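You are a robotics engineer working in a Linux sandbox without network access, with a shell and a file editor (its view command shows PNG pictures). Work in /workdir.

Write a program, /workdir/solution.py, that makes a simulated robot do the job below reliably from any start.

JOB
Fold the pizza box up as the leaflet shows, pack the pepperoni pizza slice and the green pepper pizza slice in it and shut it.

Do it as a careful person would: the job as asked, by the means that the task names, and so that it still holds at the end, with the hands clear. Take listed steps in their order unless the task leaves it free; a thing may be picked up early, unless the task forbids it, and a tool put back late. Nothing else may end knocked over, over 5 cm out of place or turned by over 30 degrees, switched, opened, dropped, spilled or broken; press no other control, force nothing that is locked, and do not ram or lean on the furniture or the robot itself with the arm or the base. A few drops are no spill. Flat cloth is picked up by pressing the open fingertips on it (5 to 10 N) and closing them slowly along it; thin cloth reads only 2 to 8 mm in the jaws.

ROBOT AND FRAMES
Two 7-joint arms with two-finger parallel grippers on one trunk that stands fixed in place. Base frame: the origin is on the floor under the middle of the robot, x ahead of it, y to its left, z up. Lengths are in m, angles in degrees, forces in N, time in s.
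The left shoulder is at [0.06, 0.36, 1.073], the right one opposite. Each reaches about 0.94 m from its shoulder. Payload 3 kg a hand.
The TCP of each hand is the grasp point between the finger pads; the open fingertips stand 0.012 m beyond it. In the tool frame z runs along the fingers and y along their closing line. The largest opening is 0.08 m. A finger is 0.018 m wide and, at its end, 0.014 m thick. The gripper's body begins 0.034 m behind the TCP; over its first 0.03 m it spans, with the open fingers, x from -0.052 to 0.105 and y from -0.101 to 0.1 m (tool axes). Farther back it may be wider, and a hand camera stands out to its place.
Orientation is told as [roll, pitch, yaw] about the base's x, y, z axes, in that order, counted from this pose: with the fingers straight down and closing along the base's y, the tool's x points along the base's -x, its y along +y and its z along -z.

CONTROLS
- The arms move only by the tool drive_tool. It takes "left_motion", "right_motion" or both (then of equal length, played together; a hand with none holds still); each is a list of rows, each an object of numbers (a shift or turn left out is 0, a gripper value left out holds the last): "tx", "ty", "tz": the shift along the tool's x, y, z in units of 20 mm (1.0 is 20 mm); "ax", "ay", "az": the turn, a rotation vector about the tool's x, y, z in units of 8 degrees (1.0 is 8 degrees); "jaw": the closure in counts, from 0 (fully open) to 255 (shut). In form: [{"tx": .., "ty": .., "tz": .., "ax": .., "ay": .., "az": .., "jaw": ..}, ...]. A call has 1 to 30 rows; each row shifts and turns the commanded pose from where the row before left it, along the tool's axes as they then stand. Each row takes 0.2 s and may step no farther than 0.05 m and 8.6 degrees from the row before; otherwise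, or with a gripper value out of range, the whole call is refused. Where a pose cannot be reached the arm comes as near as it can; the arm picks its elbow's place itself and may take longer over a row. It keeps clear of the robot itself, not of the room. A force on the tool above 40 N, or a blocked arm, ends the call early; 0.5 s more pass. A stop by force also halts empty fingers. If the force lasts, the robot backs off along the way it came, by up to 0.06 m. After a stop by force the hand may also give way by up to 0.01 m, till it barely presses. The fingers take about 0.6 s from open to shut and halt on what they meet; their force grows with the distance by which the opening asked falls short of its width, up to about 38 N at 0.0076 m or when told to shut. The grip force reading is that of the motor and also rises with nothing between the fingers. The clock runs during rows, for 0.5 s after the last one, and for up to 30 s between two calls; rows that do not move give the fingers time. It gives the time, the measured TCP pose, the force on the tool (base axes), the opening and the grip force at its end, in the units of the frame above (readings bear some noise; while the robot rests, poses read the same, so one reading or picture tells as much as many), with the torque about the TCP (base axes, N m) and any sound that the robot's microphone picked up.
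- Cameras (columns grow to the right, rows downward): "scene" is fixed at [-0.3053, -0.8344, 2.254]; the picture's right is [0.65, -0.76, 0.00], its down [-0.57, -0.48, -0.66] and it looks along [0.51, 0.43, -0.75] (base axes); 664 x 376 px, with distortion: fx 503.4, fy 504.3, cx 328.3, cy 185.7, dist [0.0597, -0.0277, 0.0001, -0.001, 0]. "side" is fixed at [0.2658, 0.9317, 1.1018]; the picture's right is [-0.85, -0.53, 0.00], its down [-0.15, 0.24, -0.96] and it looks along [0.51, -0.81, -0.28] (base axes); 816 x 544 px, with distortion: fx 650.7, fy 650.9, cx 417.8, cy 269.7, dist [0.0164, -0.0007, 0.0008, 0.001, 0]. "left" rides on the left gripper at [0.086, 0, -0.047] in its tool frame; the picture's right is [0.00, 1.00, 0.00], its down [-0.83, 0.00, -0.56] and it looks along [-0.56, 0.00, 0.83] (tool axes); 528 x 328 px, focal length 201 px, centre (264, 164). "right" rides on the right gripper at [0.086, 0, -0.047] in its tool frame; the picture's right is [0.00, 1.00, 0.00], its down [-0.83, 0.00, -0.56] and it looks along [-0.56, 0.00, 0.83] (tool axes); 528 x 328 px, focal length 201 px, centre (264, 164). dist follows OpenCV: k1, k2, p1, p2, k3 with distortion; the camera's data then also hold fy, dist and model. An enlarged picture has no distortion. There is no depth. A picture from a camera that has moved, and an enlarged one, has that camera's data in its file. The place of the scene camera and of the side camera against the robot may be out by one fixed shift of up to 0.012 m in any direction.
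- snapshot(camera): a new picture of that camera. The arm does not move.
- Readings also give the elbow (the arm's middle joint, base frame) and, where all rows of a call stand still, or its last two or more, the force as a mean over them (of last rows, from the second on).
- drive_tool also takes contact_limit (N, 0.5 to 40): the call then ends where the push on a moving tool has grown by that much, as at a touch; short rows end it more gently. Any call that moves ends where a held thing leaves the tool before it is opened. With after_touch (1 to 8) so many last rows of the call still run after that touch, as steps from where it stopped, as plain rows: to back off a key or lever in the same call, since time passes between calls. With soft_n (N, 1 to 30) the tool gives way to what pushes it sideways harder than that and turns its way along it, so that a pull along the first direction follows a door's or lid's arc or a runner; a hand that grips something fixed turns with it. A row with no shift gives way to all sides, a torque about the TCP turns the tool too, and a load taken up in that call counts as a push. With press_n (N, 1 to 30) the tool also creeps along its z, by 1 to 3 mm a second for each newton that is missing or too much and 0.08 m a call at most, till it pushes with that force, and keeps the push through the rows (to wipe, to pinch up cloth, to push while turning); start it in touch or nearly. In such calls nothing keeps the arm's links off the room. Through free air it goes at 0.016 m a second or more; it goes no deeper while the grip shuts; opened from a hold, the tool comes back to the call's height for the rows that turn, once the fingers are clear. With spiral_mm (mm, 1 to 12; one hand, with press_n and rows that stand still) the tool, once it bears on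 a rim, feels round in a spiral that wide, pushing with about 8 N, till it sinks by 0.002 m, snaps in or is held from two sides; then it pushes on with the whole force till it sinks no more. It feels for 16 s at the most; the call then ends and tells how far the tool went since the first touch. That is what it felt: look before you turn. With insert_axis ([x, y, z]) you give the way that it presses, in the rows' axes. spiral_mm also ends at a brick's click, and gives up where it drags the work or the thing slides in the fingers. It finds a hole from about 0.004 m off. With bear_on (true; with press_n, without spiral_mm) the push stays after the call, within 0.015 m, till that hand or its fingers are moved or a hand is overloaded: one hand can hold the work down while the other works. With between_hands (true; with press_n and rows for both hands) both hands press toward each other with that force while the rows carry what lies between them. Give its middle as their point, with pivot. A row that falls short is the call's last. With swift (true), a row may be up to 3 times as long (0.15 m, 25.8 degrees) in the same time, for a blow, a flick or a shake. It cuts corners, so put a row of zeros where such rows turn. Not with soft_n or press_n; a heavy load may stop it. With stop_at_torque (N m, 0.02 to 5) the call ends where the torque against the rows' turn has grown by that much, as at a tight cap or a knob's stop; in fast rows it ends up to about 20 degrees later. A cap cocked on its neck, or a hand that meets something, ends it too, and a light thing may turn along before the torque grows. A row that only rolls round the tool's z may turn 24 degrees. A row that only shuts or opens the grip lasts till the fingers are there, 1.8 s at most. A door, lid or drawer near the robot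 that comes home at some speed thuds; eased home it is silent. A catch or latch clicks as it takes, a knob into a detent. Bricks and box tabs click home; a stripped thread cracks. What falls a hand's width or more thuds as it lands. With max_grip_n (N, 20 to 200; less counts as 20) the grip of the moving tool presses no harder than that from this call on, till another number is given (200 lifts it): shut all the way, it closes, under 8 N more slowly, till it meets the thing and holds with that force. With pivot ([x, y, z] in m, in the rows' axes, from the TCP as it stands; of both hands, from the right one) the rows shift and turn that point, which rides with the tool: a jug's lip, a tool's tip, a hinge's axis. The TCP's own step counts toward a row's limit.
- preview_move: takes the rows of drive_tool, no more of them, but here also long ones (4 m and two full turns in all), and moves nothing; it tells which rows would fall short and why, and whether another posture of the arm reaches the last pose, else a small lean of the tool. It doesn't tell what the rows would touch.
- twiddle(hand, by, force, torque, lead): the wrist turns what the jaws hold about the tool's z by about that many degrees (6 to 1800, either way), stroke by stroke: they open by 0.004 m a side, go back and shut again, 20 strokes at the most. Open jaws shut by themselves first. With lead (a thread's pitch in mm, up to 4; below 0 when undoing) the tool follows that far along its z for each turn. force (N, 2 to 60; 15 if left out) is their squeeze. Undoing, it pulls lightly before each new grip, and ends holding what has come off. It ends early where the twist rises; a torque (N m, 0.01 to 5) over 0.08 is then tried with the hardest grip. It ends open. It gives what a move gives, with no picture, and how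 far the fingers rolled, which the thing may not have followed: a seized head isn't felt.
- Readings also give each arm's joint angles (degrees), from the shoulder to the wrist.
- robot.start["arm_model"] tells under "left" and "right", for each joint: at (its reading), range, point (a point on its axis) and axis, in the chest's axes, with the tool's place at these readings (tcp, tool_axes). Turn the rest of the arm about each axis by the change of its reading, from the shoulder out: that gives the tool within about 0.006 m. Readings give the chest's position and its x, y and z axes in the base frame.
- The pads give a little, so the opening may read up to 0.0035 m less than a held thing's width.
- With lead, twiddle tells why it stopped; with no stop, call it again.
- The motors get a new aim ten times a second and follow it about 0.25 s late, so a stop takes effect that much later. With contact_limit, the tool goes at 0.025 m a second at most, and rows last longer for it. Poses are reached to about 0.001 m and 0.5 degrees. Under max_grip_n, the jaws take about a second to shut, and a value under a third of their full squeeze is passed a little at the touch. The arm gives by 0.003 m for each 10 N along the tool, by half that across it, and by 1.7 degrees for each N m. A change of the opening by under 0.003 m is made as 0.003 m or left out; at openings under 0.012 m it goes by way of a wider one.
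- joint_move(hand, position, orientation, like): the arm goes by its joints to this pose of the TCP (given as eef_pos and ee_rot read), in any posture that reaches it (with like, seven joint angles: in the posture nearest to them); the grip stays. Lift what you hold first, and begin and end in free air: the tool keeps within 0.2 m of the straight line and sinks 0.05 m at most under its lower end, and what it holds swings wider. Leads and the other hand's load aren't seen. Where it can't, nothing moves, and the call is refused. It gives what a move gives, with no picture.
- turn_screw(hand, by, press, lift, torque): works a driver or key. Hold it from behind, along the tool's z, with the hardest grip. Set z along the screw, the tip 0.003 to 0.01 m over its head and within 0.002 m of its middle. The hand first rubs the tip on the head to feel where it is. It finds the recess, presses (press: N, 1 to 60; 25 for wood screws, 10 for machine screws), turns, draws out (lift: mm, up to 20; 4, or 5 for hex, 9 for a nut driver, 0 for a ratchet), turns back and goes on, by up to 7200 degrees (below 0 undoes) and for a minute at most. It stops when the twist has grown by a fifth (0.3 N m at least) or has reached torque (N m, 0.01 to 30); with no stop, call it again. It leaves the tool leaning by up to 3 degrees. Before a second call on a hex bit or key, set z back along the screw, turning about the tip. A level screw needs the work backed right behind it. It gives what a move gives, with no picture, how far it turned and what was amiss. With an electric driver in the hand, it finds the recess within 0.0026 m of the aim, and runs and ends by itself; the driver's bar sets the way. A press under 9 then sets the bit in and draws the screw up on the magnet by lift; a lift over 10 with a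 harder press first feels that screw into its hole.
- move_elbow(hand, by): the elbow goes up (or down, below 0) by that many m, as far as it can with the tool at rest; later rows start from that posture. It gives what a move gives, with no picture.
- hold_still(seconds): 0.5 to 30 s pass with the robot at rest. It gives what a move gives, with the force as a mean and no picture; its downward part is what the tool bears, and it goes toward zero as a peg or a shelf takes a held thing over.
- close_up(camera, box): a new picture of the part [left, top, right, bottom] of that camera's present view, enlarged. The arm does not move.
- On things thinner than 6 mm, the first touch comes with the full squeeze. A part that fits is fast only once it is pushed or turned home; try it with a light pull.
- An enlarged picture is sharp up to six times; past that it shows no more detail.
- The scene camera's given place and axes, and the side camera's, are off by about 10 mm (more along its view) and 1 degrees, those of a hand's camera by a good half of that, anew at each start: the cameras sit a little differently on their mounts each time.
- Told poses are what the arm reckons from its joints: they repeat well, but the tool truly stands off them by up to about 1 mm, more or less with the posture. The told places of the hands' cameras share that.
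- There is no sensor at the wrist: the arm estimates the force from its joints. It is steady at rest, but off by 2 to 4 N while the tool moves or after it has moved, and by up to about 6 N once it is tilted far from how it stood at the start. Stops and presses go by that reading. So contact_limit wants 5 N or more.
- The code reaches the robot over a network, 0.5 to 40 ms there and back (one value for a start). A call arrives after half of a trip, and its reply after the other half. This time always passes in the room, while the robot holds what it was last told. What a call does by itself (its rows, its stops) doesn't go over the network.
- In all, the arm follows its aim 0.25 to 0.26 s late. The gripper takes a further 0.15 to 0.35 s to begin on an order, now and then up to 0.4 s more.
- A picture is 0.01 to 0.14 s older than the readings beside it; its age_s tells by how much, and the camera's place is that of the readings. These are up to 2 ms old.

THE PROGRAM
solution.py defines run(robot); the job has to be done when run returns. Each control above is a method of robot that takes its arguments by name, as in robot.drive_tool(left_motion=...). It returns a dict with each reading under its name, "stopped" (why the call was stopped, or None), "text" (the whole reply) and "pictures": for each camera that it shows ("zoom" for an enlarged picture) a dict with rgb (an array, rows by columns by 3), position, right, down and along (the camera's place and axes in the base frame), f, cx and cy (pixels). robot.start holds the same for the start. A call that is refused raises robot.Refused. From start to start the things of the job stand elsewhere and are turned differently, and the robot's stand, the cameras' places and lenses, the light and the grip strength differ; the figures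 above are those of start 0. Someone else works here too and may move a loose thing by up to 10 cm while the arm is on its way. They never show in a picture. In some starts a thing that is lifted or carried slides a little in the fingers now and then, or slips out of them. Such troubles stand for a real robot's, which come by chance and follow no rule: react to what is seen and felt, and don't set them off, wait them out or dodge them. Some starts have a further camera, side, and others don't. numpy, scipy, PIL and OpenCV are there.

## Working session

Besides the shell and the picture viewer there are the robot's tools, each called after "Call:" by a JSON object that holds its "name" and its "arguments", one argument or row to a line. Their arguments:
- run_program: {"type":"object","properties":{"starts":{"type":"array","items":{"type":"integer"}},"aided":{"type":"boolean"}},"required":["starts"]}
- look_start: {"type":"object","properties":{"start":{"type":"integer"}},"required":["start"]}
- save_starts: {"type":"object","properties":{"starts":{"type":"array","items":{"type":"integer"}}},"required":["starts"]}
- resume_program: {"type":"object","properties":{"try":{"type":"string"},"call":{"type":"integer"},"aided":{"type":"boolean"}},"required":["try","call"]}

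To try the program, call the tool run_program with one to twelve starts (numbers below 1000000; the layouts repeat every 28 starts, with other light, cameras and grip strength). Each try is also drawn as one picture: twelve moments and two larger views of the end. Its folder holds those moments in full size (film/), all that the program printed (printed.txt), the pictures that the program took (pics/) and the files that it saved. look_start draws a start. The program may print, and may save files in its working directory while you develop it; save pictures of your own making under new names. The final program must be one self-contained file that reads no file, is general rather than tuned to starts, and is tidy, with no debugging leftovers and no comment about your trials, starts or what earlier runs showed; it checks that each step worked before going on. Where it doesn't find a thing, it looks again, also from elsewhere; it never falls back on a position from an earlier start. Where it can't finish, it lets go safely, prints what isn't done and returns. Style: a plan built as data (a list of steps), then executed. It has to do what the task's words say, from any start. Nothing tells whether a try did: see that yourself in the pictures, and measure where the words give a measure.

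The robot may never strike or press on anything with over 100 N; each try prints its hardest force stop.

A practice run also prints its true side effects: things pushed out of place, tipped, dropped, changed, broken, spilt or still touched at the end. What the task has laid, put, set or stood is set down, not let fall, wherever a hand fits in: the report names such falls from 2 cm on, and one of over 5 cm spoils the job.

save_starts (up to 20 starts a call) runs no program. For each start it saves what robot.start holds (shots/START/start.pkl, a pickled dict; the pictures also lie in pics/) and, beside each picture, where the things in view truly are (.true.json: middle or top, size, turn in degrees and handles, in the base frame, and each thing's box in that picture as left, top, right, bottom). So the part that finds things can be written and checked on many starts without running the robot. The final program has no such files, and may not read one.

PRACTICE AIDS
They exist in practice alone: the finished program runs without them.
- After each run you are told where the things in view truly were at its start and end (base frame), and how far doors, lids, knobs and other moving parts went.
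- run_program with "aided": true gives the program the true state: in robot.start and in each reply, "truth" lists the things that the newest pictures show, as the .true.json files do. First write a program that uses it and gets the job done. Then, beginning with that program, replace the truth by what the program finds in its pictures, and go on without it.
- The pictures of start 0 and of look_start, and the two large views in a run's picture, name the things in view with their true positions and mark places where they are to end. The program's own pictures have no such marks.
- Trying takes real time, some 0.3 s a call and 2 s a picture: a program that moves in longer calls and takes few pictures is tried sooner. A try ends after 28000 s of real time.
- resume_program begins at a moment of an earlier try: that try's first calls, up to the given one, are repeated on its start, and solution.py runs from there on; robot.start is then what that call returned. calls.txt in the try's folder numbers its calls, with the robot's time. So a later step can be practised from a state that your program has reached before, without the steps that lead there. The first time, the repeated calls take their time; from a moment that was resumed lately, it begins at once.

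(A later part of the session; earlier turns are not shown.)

```bash
cd /workdir && cat src/c_see.py src/d_cell.py
```

```text
class Shot:
    """A picture of a hand's camera. Its tone is 0 on the blue table, about 0.5 on grey things and 1 on the card."""

    def __init__(self, hand, picture, tcp):
        self.hand, self.tcp, self.f = hand, tcp, picture["f"]
        self.origin = 1000 * np.array(picture["position"], float)
        self.axes = Rotation.from_matrix(np.c_[picture["right"], picture["down"], picture["along"]]).as_matrix()
        self.centre = vec(picture["cx"], picture["cy"]) - 0.5
        self.rgb = np.asarray(picture["rgb"], np.float32)
        soft = cv2.GaussianBlur(self.rgb, (0, 0), 0.8) + 6
        warmth = np.log(soft[..., 0] / soft[..., 2])
        blue = (warmth < -0.15) & (soft[..., 2] > 60)
        self.tone = (warmth - (np.median(warmth[blue]) if blue.sum() > 500 else -0.38)) / 0.76
        self.step = self.rgb[..., 0] - self.rgb[..., 2]
        self.bare = np.ones(self.tone.shape, np.uint8)

    def corrected(self, mount, sag=np.zeros(6)):
        """This picture, with the camera shifted and turned on its mount, and the hand off its told pose by a sag."""
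        shot, lean = copy.copy(self), turn(sag[3:], 1.0)
        shot.origin = self.tcp + sag[:3] + lean @ (self.origin + self.axes @ mount[:3] - self.tcp)
        shot.axes = lean @ self.axes @ turn(mount[3:], 1.0)
        return shot

    def project(self, points):
        seen = (points - self.origin) @ self.axes
        return self.centre + self.f * seen[..., :2] / np.maximum(seen[..., 2:], 1e-3)

    @staticmethod
    def sample(image, pixels, outside=0.5):
        flat = np.clip(pixels, -9, 9999).reshape(-1, 2).astype(np.float32)
        flat = np.pad(flat, ((0, -len(flat) % 1024), (0, 0))).reshape(-1, 1024, 2)
        values = cv2.remap(image, flat, None, cv2.INTER_LINEAR, borderValue=(outside,) * 3)
        return values.reshape(-1, *image.shape[2:])[:pixels.size // 2].reshape(*pixels.shape[:-1], *image.shape[2:])


def rim(outline, spacing):
    """Points along an outline, each with the direction of its edge."""
    points, ways = [], []
    for a, b in zip(outline, outline[1:] + outline[:1]):
        a, b = vec(*a, 0), vec(*b, 0)
        length = np.linalg.norm(b - a)
        n = int(length / spacing + 0.4)
        points += [a + (b - a) * (k + 0.5) / n for k in range(n)]
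        ways += [(b - a) / length] * n
    return np.array(points), np.array(ways)


RIMS = {name: rim(outline, 7.0) for name, (_, _, _, outline) in PANELS.items()}


def place(frame, points):
    return frame.origin + points @ frame.axes.T


def match_outline(shot, box, folds, reach):
    """Pairs points on the outline of the box as it should look with the card-to-table edges within some pixels of them."""
    frames = panels(box, folds)
    cover = np.zeros(shot.tone.shape, np.uint8)
    corners = {}
    for name, frame in frames.items():
        solid = np.array([(u, v, z) for z in (0, CARD) for u, v in PANELS[name][3]], float)
        corners[name] = np.clip(shot.project(place(frame, solid)), -3000, 3000)
        for face in np.split(corners[name], 2):
            cv2.fillPoly(cover, [np.int32(face * 16)], 1, shift=4)
    steps = np.arange(-reach - 4, reach + 4.1, 0.5)
    matches = []
    for name, frame in frames.items():
        points, ways = RIMS[name]
        low, high = (shot.project(place(frame, points + Z * z)) for z in (0, CARD))
        along = shot.project(place(frame, points + ways)) - low
        normal = along[:, ::-1] * (1, -1) / (np.linalg.norm(along, axis=1)[:, None] + 1e-9)
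        normal *= np.sign(((low - corners[name].mean(axis=0)) * normal).sum(axis=1))[:, None]
        top = ((high - low) * normal).sum(axis=1) > 0
        pixel = np.where(top[:, None], high, low)
        free = sum(shot.sample(cover, pixel + k * normal, 1) for k in (2.5, 5)) == 0
        lines = pixel[:, None] + steps[:, None] * normal[:, None]
        tone, step = shot.sample(shot.tone, lines), shot.sample(shot.step, lines, 0)
        edge = (np.minimum(tone[:, :-16], tone[:, 2:-14]) > 0.72) & (np.maximum(tone[:, 14:-2], tone[:, 16:]) < 0.3)
        drop = (step[:, 7:-9] - step[:, 9:-7]) * edge / (1 + (steps[8:-8] / reach) ** 2)
        inside, outside = pixel - 2.5 * normal, pixel + 3 * normal
        surplus = (shot.sample(shot.tone, outside) > 0.85) & (shot.sample(shot.bare, outside, 0) > 0)
        wrong = free & (shot.sample(cover, inside, 0) > 0) & ((shot.sample(shot.tone, inside) < 0.3) | surplus)
        found, offsets = free & (drop.max(axis=1) > 5), []
        for profile, k in zip(step[found], drop[found].argmax(axis=1) + 8):
            fall = np.maximum(profile[k - 4:k + 4] - profile[k - 3:k + 5], 0) ** 2
            offsets.append(fall @ (steps[k - 4:k + 4] + 0.25) / fall.sum())
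        matches.append((name, (points + np.outer(top, Z * CARD))[found], pixel[found] + normal[found] * np.array(offsets)[:, None],
                        normal[found], wrong.sum()))
    return matches


def fit_box(shots, mount, box, folds, loose=None, calibrate=False, reaches=(12, 6, 3, 2), unsure=(60, 20)):
    """Fits the box's place to one camera's pictures; with it the loose folds (name: how unsure) and, if asked, the mount.

    Gives the box, its folds, the mount, and for each panel how many outline points fit and how many are plainly wrong.
    """
    loose = loose or {}
    stands = [next(k for k, other in enumerate(shots) if np.linalg.norm(other.tcp - shot.tcp) < 3) for shot in shots]
    stands = np.unique(stands, return_inverse=True)[1]
    start = np.r_[box.origin[:2], box.yaw, [folds.get(name, 0.0) for name in loose], mount, np.zeros(6 * stands.max() + 6)]
    spread = np.r_[unsure[0], unsure, list(loose.values()), vec(6, 6, 6, 0.6, 0.6, 0.6) * (1 if calibrate else 1e-3),
                   [0.4, 0.4, 0.6, 0.2, 0.2, 0.1] * (stands.max() + 1)]

    def unpack(x):
        x = start + x * spread
        sixes = x[3 + len(loose):].reshape(-1, 6)
        views = [shot.corrected(sixes[0], sixes[1 + k]) for shot, k in zip(shots, stands)]
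        return Frame((*x[:2], box.origin[2]), x[2]), {**folds, **dict(zip(loose, x[3:]))}, sixes[0], views

    def misses(x, matches):
        at, bent, _, views = unpack(x)
        frames = panels(at, bent)
        return [(name, ((view.project(place(frames[name], points)) - pixels) * normals).sum(axis=1), wrong)
                for view, found in zip(views, matches) for name, points, pixels, normals, wrong in found]

    def cost(x, matches, scale):
        miss = np.concatenate([each for _, each, _ in misses(x, matches)])
        return np.r_[np.sign(miss) * np.sqrt(np.log1p((miss / scale) ** 2)), x]

    x = np.zeros(len(start))
    for reach in reaches:
        at, bent, _, views = unpack(x)
        matches = [match_outline(view, at, bent, reach) for view in views]
        x = least_squares(cost, x, args=(matches, reach / 4), method="lm", max_nfev=8 * len(x)).x
    fits = {name: np.zeros(2, int) for name in PANELS}
    for name, miss, wrong in misses(x, matches):
        fits[name] += (np.abs(miss) < 1.2).sum(), wrong
    return (*unpack(x)[:3], fits)


def search_box(shots, folds, xs, ys, yaws):
    """The place on a grid at which the box covers the most card and the least table, with table all round it."""
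    flat = Frame((0, 0, 0), 0)
    inner, plan = [], np.zeros((800, 800), np.uint8)
    for name, (_, _, _, outline) in PANELS.items():
        frame, points = panel(flat, name, folds), rim(outline, 45.0 if name != "wall top" else 999.0)[0].reshape(-1, 3)
        middle = vec(*np.mean(outline, axis=0), 0)
        inner += list(place(frame, points + 10 * (middle - points) / np.linalg.norm(middle - points, axis=1)[:, None]))
        cv2.fillPoly(plan, [np.int32(place(frame, np.array([(*p, 0) for p in outline]))[:, :2] + 400)], 1)
    ring = max(cv2.findContours(cv2.dilate(plan, np.ones((25, 25))), cv2.RETR_EXTERNAL, cv2.CHAIN_APPROX_NONE)[0], key=len)[::30, 0] - 400.0
    points = np.vstack([inner, np.c_[ring, np.zeros(len(ring))]])
    weights = np.r_[np.ones(len(inner)), -0.5 * np.ones(len(ring))] / len(inner)
    maps = [cv2.GaussianBlur(np.float32(shot.tone > 0.75) - np.float32(shot.tone < 0.25), (0, 0), 2) for shot in shots]
    grid = np.array([(x, y, TABLE) for x in xs for y in ys])
    best = []
    for yaw in yaws:
        placed = grid[:, None] + points @ turn(Z, yaw).T
        score = sum(shot.sample(image, shot.project(placed), 0) for shot, image in zip(shots, maps)) @ weights
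        best.append((score.max(), Frame(grid[score.argmax()], yaw)))
    return max(best, key=lambda each: each[0])[1]


def top_view(shot, image, frame, us, vs, outside):
    """A picture as it lies on a level plane: rows along the frame's u, columns along its v."""
    u, v = np.meshgrid(us, vs, indexing="ij")
    return shot.sample(image, shot.project(place(frame, np.dstack([u, v, 0 * u]))), outside)


def slice_pattern(name, step):
    """The top of a slice in a dark margin: cheese, four toppings in a zigzag, sauce and crust."""
    image = np.full((121, 273, 3), (140, 105, 65), np.float32)
    image[7:114, 7:266] = 190, 80, 55
    image[7:114, 7:222] = 245, 235, 165
    image[14:107, 234:258] = 228, 172, 95
    for k in range(4):
        if name == "pepperoni":
            cv2.circle(image, (42 + 50 * k, 60 + 17 * (-1) ** k), 25, (185, 80, 78), -1)
        else:
            cv2.circle(image, (42 + 50 * k, 60 - 17 * (-1) ** k), 23, (95, 110, 55), 6)
    frame = (np.arange(-(half // step), half // step + 1) * step * 2 + 2 * half for half in (30, 68))
    rows, columns = (np.int32(each) for each in frame)
    return np.ascontiguousarray(cv2.GaussianBlur(image, (0, 0), 1.5 * step)[rows][:, columns])


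def find_slice(shot, name, around, radius):
    """The axes of a slice whose top is level with a point and within a distance of it, and how well it matches (0 to 1)."""
    best = (-1.0, Frame(around, 0.0))
    for step, turns in ((2.5, np.arange(0, 360, 6)), (1.0, np.arange(-4.5, 5, 1.5))):
        pattern, guess = slice_pattern(name, step), best[1]
        us, vs = (np.arange(-(radius // step) - n // 2, radius // step + n // 2 + 1) * step for n in pattern.shape[:2])
        best = (-1.0, guess)
        for angle in turns:
            frame = Frame(guess.origin, guess.yaw + angle)
            scores = cv2.matchTemplate(top_view(shot, shot.rgb, frame, us, vs, 0), pattern, cv2.TM_CCOEFF_NORMED)
            spot = np.unravel_index(scores.argmax(), scores.shape)
            if scores[spot] > best[0]:
                best = (scores[spot], Frame(frame.point(*(vec(*spot) - radius // step) * step, 0), frame.yaw))
        radius = 8
    return best[1], float(best[0])


class Room:
    """Where the table is free, seen from above. Low things are the board and the slices; all else counts as tall."""

    STEP, XS, YS = 5.0, np.arange(100, 1300, 5.0), np.arange(-800, 1100, 5.0)
    low = BOARD + SLICE + 4

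    def __init__(self, shots, box, slices):
        level = Frame((0, 0, TABLE), 0.0)
        free = np.zeros((len(self.XS), len(self.YS)), np.uint8)
        for shot in shots:
            blue = np.float32((shot.tone < 0.25) & (shot.rgb[..., 2] > 70))
            free |= top_view(shot, blue, level, self.XS, self.YS, 0) > 0.5
        _, labels, sizes, _ = cv2.connectedComponentsWithStats(cv2.morphologyEx(free, cv2.MORPH_OPEN, np.ones((3, 3))))
        free = np.uint8((labels > 0) & (sizes[labels, cv2.CC_STAT_AREA] > 0.15 * sizes[1:, cv2.CC_STAT_AREA].max()))
        fronts = self.XS[free.argmax(axis=0)][free.sum(axis=0) > 40]
        self.edge = float(np.percentile(fronts, 30))
        for _, _, _, outline in PANELS.values():
            corners = self.cells(place(box, np.array([(*p, 0) for p in outline], float)))
            cv2.fillPoly(free, [corners[:, ::-1].copy()], 1)
            cv2.polylines(free, [corners[:, ::-1].copy()], True, 1, 4)
        free[self.XS < self.edge + 20] = 1
        free = cv2.morphologyEx(free, cv2.MORPH_CLOSE, np.ones((4, 4)))
        low = np.zeros_like(free)
        for each in slices:
            cv2.line(low, *(tuple(map(int, self.cells(each.point(0, v, 0))[::-1])) for v in (-50, 50)), 1, 38)
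        self.maps = [self.STEP * (cv2.distanceTransform(mask, cv2.DIST_L2, 5) - cv2.distanceTransform(1 - mask, cv2.DIST_L2, 5))
                     for mask in (free, free | low)]

    def cells(self, points):
        return np.int32(np.round((points[..., :2] - (self.XS[0], self.YS[0])) / self.STEP))

    def clearance(self, points):
        """How far each point is from the things on the table."""
        cells = np.clip(self.cells(points), 0, (len(self.XS) - 1, len(self.YS) - 1))
        anything, tall = (each[cells[..., 0], cells[..., 1]] for each in self.maps)
        height = points[..., 2] - TABLE
        return np.minimum(np.maximum(anything, 3 * (height - self.low)), tall + 0.2 * height)

    def bare(self, shot):
        """The pixels of a picture whose rays end on free table."""
        rows, columns = np.indices(shot.tone.shape)
        rays = np.dstack([columns - shot.centre[0], rows - shot.centre[1], np.full(rows.shape, shot.f)]) @ shot.axes.T
        points = shot.origin + rays * (TABLE - shot.origin[2]) / np.minimum(rays[..., 2:], -1)
        return (self.clearance(points) > 8) & (points[..., 0] > self.edge + 8)


LOCAL = Frame((0, 0, 0), 0.0)
SLICES = ("green pepper", "pepperoni")
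LID = ("back wall", "lid")
MATCH = 0.58
PARK = {"left": Pose((400, 500, 1100), DOWN, 80), "right": Pose((400, -500, 1100), DOWN, 80)}
SURVEY = {"left": Pose((520, 280, 1130), grip(0, (V, 18)), 80), "right": Pose((520, -220, 1130), grip(0, (V, 18)), 80)}

# Corners of the gripper's body, its camera and the wrist, in tool axes.
HULL = np.array([(x, y, z) for xs, ys, zs in (((-31, 31), (-103, 0, 103), (-34, -108)), ((108,), (-17, 17), (-48, -81)), ((-53,), (0,), (-43,)),
                                              ((-55, 55), (0,), (-200, -270)), ((0,), (-55, 55), (-200, -270)))
                 for x in xs for y in ys for z in zs], float)


def hull(pose):
    half = (80 if pose.gap is None else pose.gap) / 2 + 14
    return pose.p + np.vstack([(0, -half, 12), (0, half, 12), HULL]) @ pose.R.T


def outline(box, folds, spacing=40.0):
    """Points along the edges of all panels."""
    return np.vstack([place(frame, np.vstack([[(*p, 0) for p in PANELS[name][3]], *rim(PANELS[name][3], spacing)[0]]))
                      for name, frame in panels(box, folds).items()])


class Cell:
    """The robot with what it knows of the table: where the box lies, how far it is folded, and where there is room."""

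    def __init__(self, robot):
        self.rig = Rig(robot)
        self.mounts = {hand: np.zeros(6) for hand in HANDS}
        self.calibrated = set()
        self.box, self.folds, self.room, self.slices, self.packed = None, {}, None, {}, {}
        self.hold = None

    def shoot(self, hand):
        picture = self.rig.call("snapshot", camera=hand)["pictures"][hand]
        shot = Shot(hand, picture, self.rig.pose(hand).p)
        if self.room:
            shot.bare = np.uint8(self.room.bare(self.view(shot)) & (self.hold is None or self.hold.hand != hand))
        return shot

    def view(self, shot):
        return shot.corrected(self.mounts[shot.hand])

    def top(self, shape={}):
        """The height of the box's highest edge."""
        return TABLE + 30 if self.box is None else max(outline(self.box, {**self.folds, **shape})[:, 2].max(), TABLE + 30)

    def aloft(self, pose, level):
        """A pose above a given one, over a level and far enough from tall things for the hand to turn."""
        pose = pose.shifted(Z * max(0, level - hull(pose)[:, 2].min()))
        return pose.shifted(-U * np.clip(125 - self.room.clearance(pose.p), 0, 90)) if self.room else pose

    def travel(self, hand, pose, then=(), swivel=15.0):
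        """Goes over everything on the table to a pose, in a posture that can go on to further poses."""
        rig, level = self.rig, self.top() + 25
        for extra in (0, 40, 90, 150):
            start, end = (self.aloft(each, level + extra) for each in (rig.aim[hand], pose))
            first = rig.arms[hand].posture(start, near=np.array(rig.read[hand + "_joint angles"], float))[0]
            angles, miss = rig.postures(hand, [end, pose, *then], swivel)
            way = [hull(Pose(*rig.arms[hand].forward(first + (angles[0] - first) * k)[2:])) for k in np.linspace(0, 1, 12)]
            if np.min(way, axis=(0, 1))[2] > level - 12:
                break
        if miss > 3:
            raise Trouble("a pose was out of reach")
        if np.linalg.norm(start.p - rig.aim[hand].p) > 1:
            rig.move(hand, rig.aim[hand].shifted(Z * (start.p - rig.aim[hand].p)), start)
        rig.swing(hand, end, angles[0])
        if np.linalg.norm(end.p - pose.p) > 1 or pose.gap is not None and abs(pose.gap - rig.gap(hand)) > 3:
            rig.move(hand, pose.shifted(Z * (end.p - pose.p)), pose, step=25)

    def park(self, hand):
        if np.linalg.norm(self.rig.pose(hand).p - PARK[hand].p) > 30:
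            self.travel(hand, PARK[hand])

    def aside(self, hand):
        """Makes sure that a hand is out of the other's way."""
        if np.linalg.norm((self.rig.pose(hand).p - self.box.origin)[:2]) < 330:
            self.park(hand)

    def overviews(self):
        """Pictures of the whole table by both hands, from one pair of places after another."""
        for shift in ((0, 0, 0), (60, -110, 0), (-40, 130, 30)):
            for hand in HANDS[::1 if shift[1] > 0 else -1]:
                self.travel(hand, SURVEY[hand].shifted(vec(*shift)))
            yield [self.view(self.shoot(hand)) for hand in HANDS]

    def survey(self):
        """Finds the box, the slices and the free room, from as many places as it takes."""
        shots = []
        for pair in self.overviews():
            shots += pair
            self.box = self.find_box(pair)
            for name in SLICES:
                found, score = max((find_slice(shot, name, vec(720, -100, TABLE + BOARD + SLICE), 420) for shot in pair), key=lambda each: each[1])
                if score > MATCH:
                    self.slices[name] = found
            if len(shots) > 2 and self.box is not None and len(self.slices) == len(SLICES):
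                self.room = Room(shots, self.box, self.slices.values())
                return
        raise Trouble("the box or a slice is not to be seen")

    def relocate(self, shapes):
        """Measures the box anew, and searches the table for it if it is not where it was."""
        overviews = self.overviews()
        while True:
            try:
                return self.inspect("left", None, shapes)
            except Trouble:
                pair = next(overviews, None)
                if pair is None:
                    raise
                self.box = self.find_box(pair) or self.box

    def find_box(self, shots):
        """The box wherever it lies, or None."""
        best = (40, None)
        for half in (0, 180):
            guess = search_box(shots, self.folds, np.arange(450, 950, 16), np.arange(-400, 650, 16), half + np.arange(-90, 90, 6))
            for shot in shots:
                box, _, _, fits = fit_box([shot], np.zeros(6), guess, self.folds, calibrate=True, reaches=(14, 6, 3))
                good, wrong = sum(fits.values())
                best = max(best, (good - 5 * wrong, box), key=lambda each: each[0])
        return best[1]

    def calibrate(self, hand):
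        """Finds how a hand's camera sits on its mount, from pictures of the box taken while the hand turns on the spot."""
        if self.calibrated:
            self.overlook(other(hand), 1)
        self.park(other(hand))
        spot = vec(*self.box.point(0, 30, 0)[:2], self.top() + 170)
        shoulder = self.rig.arms[hand].points[1] * (1, 1, 0) + spot * Z
        while self.rig.arms[hand].spare(spot, -Z) < 40 or self.room.clearance(spot) < 125:
            spot += 0.02 * (shoulder - spot)
        yaws = (-190, -80, 30) if hand == "left" else (170, 60, -50)
        poses = [Pose(spot, grip(yaw), 80) for yaw in yaws]
        self.travel(hand, poses[0], poses[1:])
        shots = [self.shoot(hand)]
        for pose in poses[1:]:
            self.rig.move(hand, pose, angle=20)
            shots.append(self.shoot(hand))
        for y in (-170, 170):
            pose = Pose(vec(min(spot[0], 540), spot[1] + y, spot[2] + 30), grip(0), 80)
            if self.rig.arms[hand].spare(pose.p, -Z) > 20:
                self.rig.move(hand, pose)
                shots.append(self.shoot(hand))
        loose = {**self.slack(), **{name: 2.0 for name, angle in self.folds.items() if angle > 10}}
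        for guess, unsure in ((lambda: self.box, (2, 0.2) if self.calibrated else (60, 20)), (lambda: self.find_box(shots) or self.box, (60, 20))):
            box, folds, mount, fits = fit_box(shots, np.zeros(6), guess(), self.folds, loose, True, (16, 8, 4, 2), unsure)
            if trusty(fits, 200):
                self.box, self.folds, self.mounts[hand] = box, folds, mount
                self.calibrated.add(hand)
                return
        raise Trouble("the %s camera does not make out the box" % hand)

    def slack(self):
        """The folds that shift a little by themselves: a raised lid, and open ears on a standing side."""
        ears = [name for name in PANELS if name.endswith("ear") and self.angle(PANELS[name][0]) > 60 and self.angle(name) < 10]
        return dict.fromkeys(ears + [name for name in LID if self.angle(*LID) > 10], 2.0)

    def look(self, hand, loose=None, shapes=()):
        """Measures the box and its loose folds with a hand's camera. Of other shapes that it may have, one is taken if it fits clearly better."""
        loose = {**self.slack(), **(loose or {})}
        shot, known, near = self.shoot(hand), self.box, np.arange(-120, 121, 8.0)

        def fit(shape, far):
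            folds, guess = {**self.folds, **shape}, known
            if far:
                guess = search_box([self.view(shot)], folds, known.origin[0] + near, known.origin[1] + near, known.yaw + np.arange(-40, 41, 4))
            return fit_box([shot], self.mounts[hand], guess, folds, {**loose, **dict.fromkeys(shape, 12.0)}, unsure=(60, 20) if far else (4, 1.5))

        for far in (False, True):
            tries = [fit(shape, far) for shape in ({}, *shapes)]
            merits = [sum(each[3].values()) @ (1, -2) for each in tries]
            box, folds, _, self.fits = tries[np.argmax(merits + 8 * np.eye(len(tries))[0])]
            if len(tries) > 1: print("MERIT", np.array(merits))
            if trusty(self.fits, 30):
                self.box, self.folds = box, folds
                return
        raise Trouble("the box is not where it was")

    def overlook(self, hand, e, loose=None, shapes=()):
        """Looks down on the box from over its front (e = -1) or back (e = 1) end, where its place shows best."""
        self.travel(hand, self.box.pose((0, 60 * e, 150), grip(-90 * e), gap=80))
        self.look(hand, loose, shapes)

    def inspect(self, hand, loose=None, shapes=()):
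        """Looks at the box from above its side, where the lid's angle shows best."""
        s = 1 if hand == "left" else -1
        self.aside(other(hand))
        eye = self.box.pose((s * 110, 40, max(240, *(self.top(shape) - TABLE + 30 for shape in ({}, *shapes)))), grip(90 + 90 * s), gap=80)
        self.travel(hand, self.within(hand, eye))
        self.look(hand, loose, shapes)

    def within(self, hand, pose):
        """A pose as near to a given one as the hand's reach and the tall things let it be."""
        arm = self.rig.arms[hand]
        for _ in range(40):
            if arm.spare(pose.p, pose.R[:, 2]) > 30 and self.room.clearance(hull(pose)).min() > 15:
                break
            pose = pose.shifted(0.012 * (arm.points[1] - pose.p) * (1, 1, 0))
        return pose

    def angle(self, *names):
        return sum(self.folds.get(name, 0.0) for name in names)


def other(hand):
    return HANDS[1 - HANDS.index(hand)]


def trusty(fits, least):
    good, wrong = sum(fits.values())
    return good >= least and wrong <= 0.15 * good
```

```bash
cd /workdir && cat src/e_place.py src/e_side.py src/f_tray.py
```

```text
SIDES = {-1: "left", 1: "right"}
UPRIGHT = 74.0


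class Pinch:
    """A hold on a standing side by its faces."""

    def __init__(self, hand, s, v, yaw, lean):
        self.hand, self.s, self.v, self.yaw, self.lean, self.angle = hand, s, v, yaw, lean, 90.0

    def pose(self, box, gap=None):
        at = (self.s * (91.5 + 26 * cos(self.angle)), self.v, 1.5 + 26 * sin(self.angle))
        return box.pose(at, grip(self.yaw, (U, self.lean), (V, self.s * (90 - self.angle))), gap=gap)

    def stroke(self):
        return self.hand, [self.pose(LOCAL)]

    def take(self, cell, then=()):
        rig, name = cell.rig, SIDES[self.s] + " side"
        self.angle = min(cell.angle(name), 90)
        cell.travel(self.hand, self.pose(cell.box, 40).shifted(90 * Z), [self.pose(box) for box in (cell.box, *then)])
        cell.look(self.hand)
        rig.move(self.hand, self.pose(cell.box).shifted(35 * Z), self.pose(cell.box), step=15)
        rig.jaws(self.hand, 0, 6)
        cell.hold = self
        self.check(cell)

    def check(self, cell):
        if not 0.8 < cell.rig.gap(self.hand) < 6:
            raise Trouble("the jaws do not hold the %s side" % SIDES[self.s])

    def press(self, cell, force):
        cell.rig.move(self.hand, self.pose(cell.box).shifted(cell.rig.give(self.hand, -force * Z)), step=2)

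    def carry(self, cell, boxes):
        for k in range(0, len(boxes), 8):
            cell.rig.move(self.hand, *(self.pose(box).shifted(0.5 * Z) for box in boxes[k:k + 8]), step=12, angle=4)
            cell.box = boxes[k:k + 8][-1]
            self.check(cell)

    def set_down(self, cell):
        rig, cell.hold = cell.rig, None
        aim, low = rig.aim[self.hand], self.pose(cell.box)
        if np.linalg.norm((aim.p - low.p)[:2]) > 25:
            low = aim.shifted(Z * (low.p - aim.p))
        if rig.gap(self.hand) > 0.8:
            rig.move(self.hand, low, step=3, angle=3)

    def release(self, cell):
        self.set_down(cell)
        cell.rig.jaws(self.hand, 30, 4)
        cell.rig.shift(self.hand, 90 * Z, step=20)


def lie(box):
    return vec(*box.origin[:2], box.yaw)


def laid(points, places):
    """Points given in the box's axes, for each of the places (x, y, yaw) where the box may lie."""
    (x, y, yaw), (u, v, z) = places.T[..., None], np.transpose(points)
    return np.dstack([x + cos(yaw) * u - sin(yaw) * v, y + sin(yaw) * u + cos(yaw) * v, TABLE + z + 0 * x])


def lack(margin, wanted, scale):
    return (np.maximum(wanted - margin, 0) / scale) ** 2


def box_strain(cell, places):
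    """How badly each place suits the box: it should be clear of other things and lie on the table."""
    shape = outline(LOCAL, cell.folds)
    points = laid(shape, places)
    borne = (shape[:, 2] < 10) & (np.abs(shape[:, 1]) < 150)
    return lack(cell.room.clearance(points).min(axis=1), 25, 7) + lack(points[:, borne, 0].min(axis=1) - cell.room.edge, 20, 10)


def hand_strain(cell, places, strokes):
    """How badly each place suits the hands' strokes on the box: they should be within reach and clear of other things."""
    spare, corners = [], []
    for hand, poses in strokes:
        for pose in poses:
            ends = laid([pose.p, pose.p + pose.R[:, 2]], places)
            spare.append(cell.rig.arms[hand].spare(ends[:, 0], ends[:, 1] - ends[:, 0]))
            corners.append(hull(pose))
    return lack(np.min(spare, axis=0), 35, 8) + lack(cell.room.clearance(laid(np.vstack(corners), places)).min(axis=1), 25, 7)


def feasible(cell, place, strokes, margin):
    """Whether the arms can make the strokes on the box at a place, with their joints a margin short of their stops."""
    box = Frame((*place[:2], TABLE), place[2])
    return all(cell.rig.postures(hand, [box.pose(pose.p, pose.R, (0, 0, 0)) for pose in poses], margin=margin)[1] < 1 for hand, poses in strokes)


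def best_place(cell, strokes, later, handy):
    """The place near a handy one that best suits the box, the strokes and also later ones; None if the box lies about as well."""
    def cost(places):
        off = (places - handy) / (100, 100, 12)
        return box_strain(cell, places) + hand_strain(cell, places, strokes) + (off ** 2).sum(axis=1)

    here = lie(cell.box)
    here[2] = handy[2] + wrap(here[2] - handy[2])
    best = vec(*handy)
    for step in (vec(30, 30, 7), vec(10, 10, 2.5)):
        places = best + step * (np.indices((13, 13, 9)).reshape(3, -1).T - (6, 6, 4))
        places = places[np.argsort(cost(places) + sum(np.minimum(hand_strain(cell, places, each), 4) for each in later))]
        best = next((place for place in places[:40] if feasible(cell, place, strokes, 6)), best)
    return None if np.diff(cost(np.array([best, here])))[0] < 3.5 and feasible(cell, here, strokes, 4.5) else best


def best_slide(cell, goal):
    """A pinch and the places along a way to a goal: straight, or turning at a spot that has room for it."""
    here, routes = lie(cell.box), []
    turns = wrap(goal[2] - here[2]) + vec(-360, 0, 360)
    for yaw in here[2] + turns[np.abs(turns) < 230]:
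        end = vec(*goal[:2], yaw)
        routes.append([here, (2 * here + end) / 3, (here + 2 * end) / 3, end])
        routes += [[here, (x, y, here[2]), (x, y, yaw), end] for x in range(480, 700, 30) for y in range(40, 400, 40)]
    routes = np.array(routes)
    shares = np.linspace(0, 3, 37)
    ways = np.einsum("rkc,ks->rsc", routes, [np.interp(shares, range(4), unit) for unit in np.eye(4)])
    lengths = np.linalg.norm(np.diff(routes * (1, 1, 3), axis=1), axis=2).sum(axis=1)
    costs = box_strain(cell, ways.reshape(-1, 3)).reshape(len(ways), -1).mean(axis=1) + lengths / 400
    v = 50 if cell.angle("back wall") < 15 else -20
    choices = []
    for pinch in [Pinch(hand, s, v, yaw, 0) for hand in cell.calibrated for s in SIDES for yaw in (-90, 90) if cell.angle(SIDES[s] + " side") > 60]:
        strain = hand_strain(cell, ways.reshape(-1, 3), [pinch.stroke()]).reshape(len(ways), -1)
        total = costs + strain.mean(axis=1) + 0.2 * strain.max(axis=1) + 0.1 * pinch.s
        choices += [(total[k], pinch, ways[k]) for k in np.argsort(total)[:3]]
    for _, pinch, way in sorted(choices, key=lambda each: each[0]):
        boxes = [Frame((x, y, TABLE), yaw) for x, y, yaw in way]
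        if cell.rig.postures(pinch.hand, [pinch.pose(box) for box in boxes[::3]])[1] < 1:
            return pinch, boxes
    raise Trouble("no hand can slide the box to where it is needed")


def arrange(cell, strokes, later, handy):
    """Slides the box by a standing side to where the hands can work on it, if it does not lie there."""
    goal = best_place(cell, strokes, later, handy)
    if goal is None:
        return
    pinch, boxes = best_slide(cell, goal)
    print("SLIDE", lie(cell.box), "->", lie(boxes[12]), lie(boxes[24]), goal, pinch.hand, pinch.s, pinch.yaw)
    cell.park(other(pinch.hand))
    pinch.take(cell, boxes[3::3])
    if np.linalg.norm(cell.box.origin - boxes[0].origin) > 10:
        pinch.release(cell)
        raise Trouble("the box has been moved")
    pinch.carry(cell, boxes[1:])
    pinch.release(cell)
    cell.look(pinch.hand)


HEEL = vec(-45.5, 1.8)


class Straddle:
    """The jaws across a side's crease: the inner finger, the heel, holds the base down while the outer one, the toe, folds."""

    def __init__(self, cell, hand, s, v, yaw):
        self.cell, self.rig, self.hand, self.s, self.v, self.yaw = cell, cell.rig, hand, s, v, yaw
        self.true, self.offset, self.last = None, 0 * Z, vec(-1.7, 80)

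    def pose(self, tilt, gap=80.0, box=None):
        box = box or self.cell.box
        crease = Frame(box.point(self.s * 91.5, self.v, 0), box.yaw + 90 * (1 - self.s))
        lift = np.interp(tilt, (0, 5), (CARD - HEEL[1] - 14 * sin(min(tilt, 0)), 0))
        return crease.pose((HEEL[0], 0, HEEL[1] + lift), grip(self.yaw, (V, -tilt)), (0, np.sign(self.yaw) * (gap / 2 + 14), 12))

    def stroke(self):
        return self.hand, [self.pose(0, 80, LOCAL), self.pose(26, 17, LOCAL)]

    def tips(self):
        """Where the toe's pad and the heel's outer corner are, outward from the crease and up."""
        pose, gap = self.rig.pose(self.hand), self.rig.gap(self.hand)
        tips = [self.cell.box.local(pose.p + pose.R @ vec(0, -np.sign(self.yaw) * y, 12)) for y in (gap / 2, -gap / 2 - 14)]
        return [vec(self.s * tip[0] - 91.5, tip[2]) for tip in tips]

    def seat(self, nudge, press):
        """Comes down on the base; with a nudge, the toe first pushes the blank along so that it is sure to touch the edge."""
        cell, rig, hand = self.cell, self.rig, self.hand
        out = cell.box.way(self.s, 0, 0)
        rise = rig.touch(hand, self.pose(-1.1).shifted(5 * nudge * out))
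        rig.shift(hand, rig.give(hand, 6 * Z) + 2 * Z, step=2)
        true = rig.settle(hand, self.pose(-2.7).shifted(5 * nudge * out + (rise + 1.5) * Z))
        if nudge:
            rig.shift(hand, -8.5 * out, step=2)
            cell.box = Frame(cell.box.origin + out * (self.tips()[0][0] - 48), cell.box.yaw)
        rig.move(hand, *(true(self.pose(-1.7)).shifted(rise * Z + rig.give(hand, -each * Z)) for each in (4, press)), step=1.5)
        self.true = rig.settle(hand, Pose(rig.pose(hand).p, self.pose(-1.7).R))
        self.offset, self.last = rig.pose(hand).p - self.pose(-1.7).p, vec(-1.7, 80)
        note(cell, hand, "pressed", self.tips())

    def go(self, steps, press):
        """Rolls over the heel through steps of tilt, expected opening and asked opening."""
        rig, hand, path = self.rig, self.hand, []
        self.offset = self.offset + rig.give(hand, Z * np.clip(rig.force(hand)[2] - press, -8, 8) * 0.7)
        for tilt, gap, ask in steps:
            path += [self.true(self.pose(*(self.last + (vec(tilt, gap) - self.last) * k))).shifted(self.offset, ask) for k in (0.2, 0.8, 1)]
            self.last = vec(tilt, gap)
        rig.play({hand: path})
        note(self.cell, hand, "%.0f %.0f %.0f" % tuple(steps[-1]), self.tips())

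    def ease(self, press):
        """Takes most of the weight off the heel, which bears down harder while the jaws open."""
        lift = self.rig.give(self.hand, Z * np.clip(self.rig.force(self.hand)[2] - press, 0, 16))
        self.offset = self.offset + lift
        self.rig.shift(self.hand, lift, step=2)

    def leave(self, gap):
        rig, hand = self.rig, self.hand
        rig.move(hand, rig.pose(hand).shifted(4 * Z), step=3)
        rig.move(hand, self.pose(15, gap).shifted(12 * Z, gap), self.pose(0).shifted(110 * Z, 80), step=20)


def by_edge(angle, start, short):
    """Tilt, opening and asked opening with which the toe carries the side's edge along from the angle at which it met it."""
    edge, up = vec(48 * cos(angle), 0.8 + 48 * sin(angle)) - HEEL, np.clip(48 * sin(start) - 1, 0, 16)
    tilt = np.degrees(np.arctan2(edge[1], edge[0]) - np.arcsin(up / np.linalg.norm(edge))) - np.interp(angle - start, (0, 10), (1.1, 0))
    gap = min(np.sqrt(edge @ edge - up * up) - 14, 80)
    return tilt, gap, gap - short


def by_face(angle, short, heel=HEEL):
    """Tilt, opening and asked opening with which the toe bears on the side's outer face."""
    tilt = np.interp(angle, (30, 40, 50, 60, 75, 90, 143), (-1, 3, 7, 11, 16, 20, 26))
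    face = np.outer(np.arange(0, 48.1, 0.25), (cos(angle), sin(angle))) + (1.5 * sin(angle), 1.5 - 1.5 * cos(angle)) - heel
    across, up = face @ (cos(tilt), sin(tilt)), face @ (-sin(tilt), cos(tilt))
    gap = (across - 0.4 * np.maximum(up - 17, 0))[up > -1].max() - 14
    return tilt, gap, gap - short


def lift_side(cell, jaws, name):
    """Carries a flat or low side up by its edge, so that the toe can get under it afterwards."""
    rig, start = cell.rig, cell.angle(name)
    top, short = (38 if start < 6 else min(start + 52, 70)), 4.0
    jaws.seat(start < 6, 24)
    for angle in [start, start + 3, *np.linspace(start + 8, top, int(top - start) // 5)]:
        jaws.go([by_edge(angle, start, short)], 24)
        firm = 11 - 0.25 * angle if start >= 6 else 11 - 0.1 * angle
        short = np.clip(short + np.clip((firm - rig.squeeze(jaws.hand)) / 4.5, -1.5, 1.8), 2, 8)
    rig.wait(7)
    jaws.ease(10)
    jaws.go([by_edge(top - 8, start, 0), by_edge(top - 16, start, -4)], 10)
    jaws.leave(80)
    return 0.5 * top, 10.0


def close_side(cell, jaws, name, over=143.0):
    """Closes the jaws on a raised side till it is well past upright, and holds it there so that it springs back to upright."""
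    rig = cell.rig
    jaws.seat(False, 22)
    angles = np.arange(min(cell.folds[name], 70), over + 0.1, 0.5)
    gaps = np.array([by_face(angle, 0)[1] for angle in angles])
    steps = [by_face(np.interp(-gap, -gaps, angles), 1.5) for gap in np.linspace(76, gaps[-1], 17)]
    for k in range(0, len(steps), 2):
        jaws.go(steps[k:k + 2], 22)
    jaws.go([(*steps[-1][:2], steps[-1][1] - 5.5)], 22)
    rig.wait(8)
    note(cell, jaws.hand, "held", jaws.tips())
    jaws.ease(10)
    jaws.go([(tilt, gap, gap) for tilt, gap, _ in steps[-2:-9:-1]], 10)
    jaws.leave(66)
    return 0.585 * over, 1.0


def straddles(cell, yaws):
    """The ways to take a side that is not folded yet, the one that has been begun first."""
    todo = [s for s in SIDES if cell.angle(SIDES[s] + " side") < UPRIGHT]
    begun = [s for s in todo if cell.angle(SIDES[s] + " side") > 6]
    return [Straddle(cell, "left", s, -50 * np.sign(yaw), yaw) for s in begun or todo for yaw in yaws]


def side_strokes(cell):
    return [jaws.stroke() for jaws in straddles(cell, (-90,))]


def fold_side(cell):
    """Folds up the side that is easiest to get at, in as many goes as it takes."""
    yaw = min((-90, 90), key=lambda each: abs(wrap(cell.box.yaw + each + 70)))
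    jaws = min(straddles(cell, (yaw,)), key=lambda each: hand_strain(cell, lie(cell.box)[None], [each.stroke()]) + each.pose(0).p[0] / 100)
    name = SIDES[jaws.s] + " side"
    cell.aside(other(jaws.hand))
    cell.travel(jaws.hand, jaws.pose(0).shifted(110 * Z, 80), [jaws.pose(26, 17)])
    cell.look(jaws.hand)
    for _ in range(4):
        before = cell.angle(name)
        cell.folds[name], unsure = (lift_side if before < 24 else close_side)(cell, jaws, name)
        cell.look(jaws.hand, {name: unsure}, [{name: before}, {name: (before + 3 * cell.angle(name)) / 4}])
        if cell.angle(name) >= UPRIGHT:
            return


def hold_pose(box, e):
    """A fingertip on the flat wall at the front (e = -1) or back (e = 1) end."""
    R = grip(90 - 90 * e, (U, -20 * e))
    return box.pose((0, 5 + 130 * e, CARD), R, lowest(R, 20), 20)


def ear_pose(box, s, e, angle, side=84.0):
    """The shut fingers against the outer face of an ear, and the way they push."""
    R = grip(90 + 90 * s, (U, -17 * e), (V, 7 * s))
    up, inward = vec(s * cos(side), 0, sin(side)), vec(-s * sin(side), 0, cos(side))
    along, normal = e * V * cos(angle) + inward * sin(angle), inward * cos(angle) - e * V * sin(angle)
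    thickness = max(R @ vec(x, y, 0) @ normal for x in (-9, 9) for y in (-14, 14))
    at = vec(s * 91.5, e * 93.2, 1.5) + 11.5 * up + 36 * along - (1.5 + thickness) * normal
    return box.pose((*at[:2], 13 + 36 * along[2]), R, gap=0), box.way(*normal)


def ears(e):
    return [SIDES[s] + (" front ear" if e < 0 else " back ear") for s in SIDES]


def ear_shapes(e):
    return [dict(zip(ears(e), angles)) for angles in ((0, 0), (0, 85), (85, 0), (85, 85))]


def ear_strokes(cell, e):
    hand = HANDS[e < 0]
    return [(other(hand), [hold_pose(LOCAL, -e)])] + [(hand, [ear_pose(LOCAL, s, e, angle)[0] for angle in (-20, 140)]) for s in SIDES]


def fold_ears(cell, e, over=145.0):
    """One hand holds the blank down while the other pushes the two ears at one end round past square."""
    rig, hand = cell.rig, HANDS[e < 0]
    holder = other(hand)
    cell.aside(hand)
    cell.travel(holder, hold_pose(cell.box, -e).shifted(100 * Z))
    cell.look(holder)
    rig.move(holder, hold_pose(cell.box, -e).shifted(70 * Z))
    rise = rig.touch(holder, hold_pose(cell.box, -e))
    rig.move(holder, hold_pose(cell.box, -e).shifted(rise * Z + rig.give(holder, -20 * Z)), step=2)
    for s, name in zip(SIDES, ears(e)):
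        if cell.angle(name) > 60:
            continue

        def at(angle, push=0.0):
            pose, way = ear_pose(cell.box, s, e, angle, cell.angle(SIDES[s] + " side"))
            return pose.shifted(rig.give(hand, push * way))

        start = min(cell.angle(name), 20) - 20
        cell.travel(hand, at(start).shifted(70 * Z), [at(over)])
        cell.look(hand)
        rig.move(hand, at(start).shifted(45 * Z), at(start), step=15)
        rig.move(hand, *(at(angle, 1.2) for angle in np.linspace(start + 8, over, 18)), step=10)
        rig.wait(8)
        note(cell, hand, name)
        rig.move(hand, *(at(angle) for angle in np.linspace(over - 8, 66, 7)), at(66).shifted(80 * Z), step=12)
        cell.folds.update({name: 0.59 * over, SIDES[s] + " side": min(cell.angle(SIDES[s] + " side"), 80.5)})
    rig.shift(holder, rig.give(holder, 20 * Z) + 2 * Z, step=4)
    rig.shift(holder, 100 * Z)
    cell.park(holder)
    cell.overlook(hand, e, dict.fromkeys(ears(e), 2.0), ear_shapes(e)[:3])


LANE, LIFT = -50.0, 50.0
FRONT_PINCH = Pinch("left", -1, 62, -90, -25)


def front_toe(box, v, z, gap, lean):
    """The pose with the back of the finger that is nearer to the lid at a point."""
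    return box.pose((LANE, v, z), grip(180, (U, lean)), (0, -gap / 2 - 14, 12), gap)


def front_pad(box, v, z, gap, lean):
    """The pose with the tip of the other finger's pad at a point."""
    return box.pose((LANE, v, z), grip(180, (U, lean)), (0, gap / 2, 12), gap)


def front_edge(box, angle, overlap, raised=0.0):
    """The back of the leaning finger against the front end's edge, when that has been swung up by an angle."""
    length = 104.3 - min(0.12 * angle, 1.5) - np.clip(0.4 * (angle - 45), 0, 12) - overlap
    under = np.interp(angle, (45, 70), (10, 0))
    return front_toe(box, -96.5 - length * cos(angle) - 1.5 * sin(angle) + under * sin(22),
                     raised + length * sin(angle) - under * cos(22), 20, 22)


def front_strokes(cell):
    poses = [front_edge(LOCAL, 0, -25, LIFT), front_edge(LOCAL, 30, 5), front_pad(LOCAL, -118, 32, 58, 38), front_pad(LOCAL, -99, 13, 22, 0)]
    return [FRONT_PINCH.stroke(), ("right", poses)]


def roll_front(cell):
    """Swings the front wall up, rolls its inner half over the ears and rocks it till its tabs click into the base."""
    rig, pinch, hand = cell.rig, FRONT_PINCH, "right"
    cell.aside(hand)
    pinch.take(cell)
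    box, raised = cell.box, LIFT - 5
    cell.travel(hand, front_edge(box, 0, -25, raised).shifted(50 * Z), [front_pad(box, -99, 13, 22, 0)])
    pinch.angle = 90.0
    rig.move(pinch.hand, pinch.pose(box), pinch.pose(box).shifted(LIFT * Z), step=8, angle=3)
    rig.move(hand, front_edge(box, 0, -25, raised), front_edge(box, 0, -5, raised), step=15)
    note(cell, hand, "near")
    rig.move(hand, front_edge(box, 0, 2.5, raised), step=2)
    note(cell, hand, "edge")
    drops = np.linspace(2.5, LIFT, 20)
    angles = np.degrees(np.arcsin(drops * raised / LIFT / 100))
    rig.play({pinch.hand: [pinch.pose(box).shifted((LIFT - drop) * Z) for drop in drops],
              hand: [front_edge(box, angle, min(2.5 + angle / 4, 5), raised * (1 - drop / LIFT)) for drop, angle in zip(drops, angles)]})
    pinch.press(cell, 12)
    note(cell, hand, "down")
    rig.move(hand, *(front_edge(box, angle, np.interp(angle, (26, 70), (5, 0))) for angle in range(30, 91, 4)))
    note(cell, hand, "up")
    cell.folds["front wall"] = 60.0
    rig.play({hand: stepped(lambda *key: front_toe(box, *key), [(-97, 93, 20, 22), (-78, 88, 40, 30), (-61, 76, 58, 38)])})
    note(cell, hand, "over")
    keys = [(-118, 32, 58, 38), (-98, 38, 42, 38), (-98, 38, 42, 18), (-98, 37, 42, 0), (-98.5, 28, 38, 0), (-99, 20, 30, 0), (-99, 13, 22, 0)]
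    rig.move(hand, *stepped(lambda *key: front_pad(box, *key), keys), step=10, angle=4)
    note(cell, hand, "rolled")
    rig.jaws(hand, 0, 6)
    before = rig.clicks
    for _ in range(4):
        middle = -98 + rig.gap(hand) / 2
        for keys in ([(middle, 22, 0), (-91, 23, 12), (-93, 24, 24)], [(-93, 24, 24), (-93, 22, 10), (-93, 21, 0)], [(-93, 21, 0), (-93, 17, -4)]):
            rig.move(hand, *(box.pose((LANE, v, z), grip(180, (U, lean)), (0, 0, 3.5)) for v, z, lean in between(keys, (1, 0.7, 2))))
            if rig.clicks - before >= 2:
                break
        if rig.clicks - before >= 2:
            break
    rig.jaws(hand, 40, 4)
    rig.move(hand, front_pad(box, -125, 120, 40, 10), step=20)
    pinch.release(cell)
    if rig.clicks - before < 2:
        raise Trouble("the tabs did not click home")
    cell.folds.update({"front wall": 90.0, "wall top": 80.0, "inner wall": 100.0, "left front ear": 90.0, "right front ear": 90.0,
                       "left side": 90.0, "right side": 90.0})
    cell.look(hand, {"front wall": 15.0})
```

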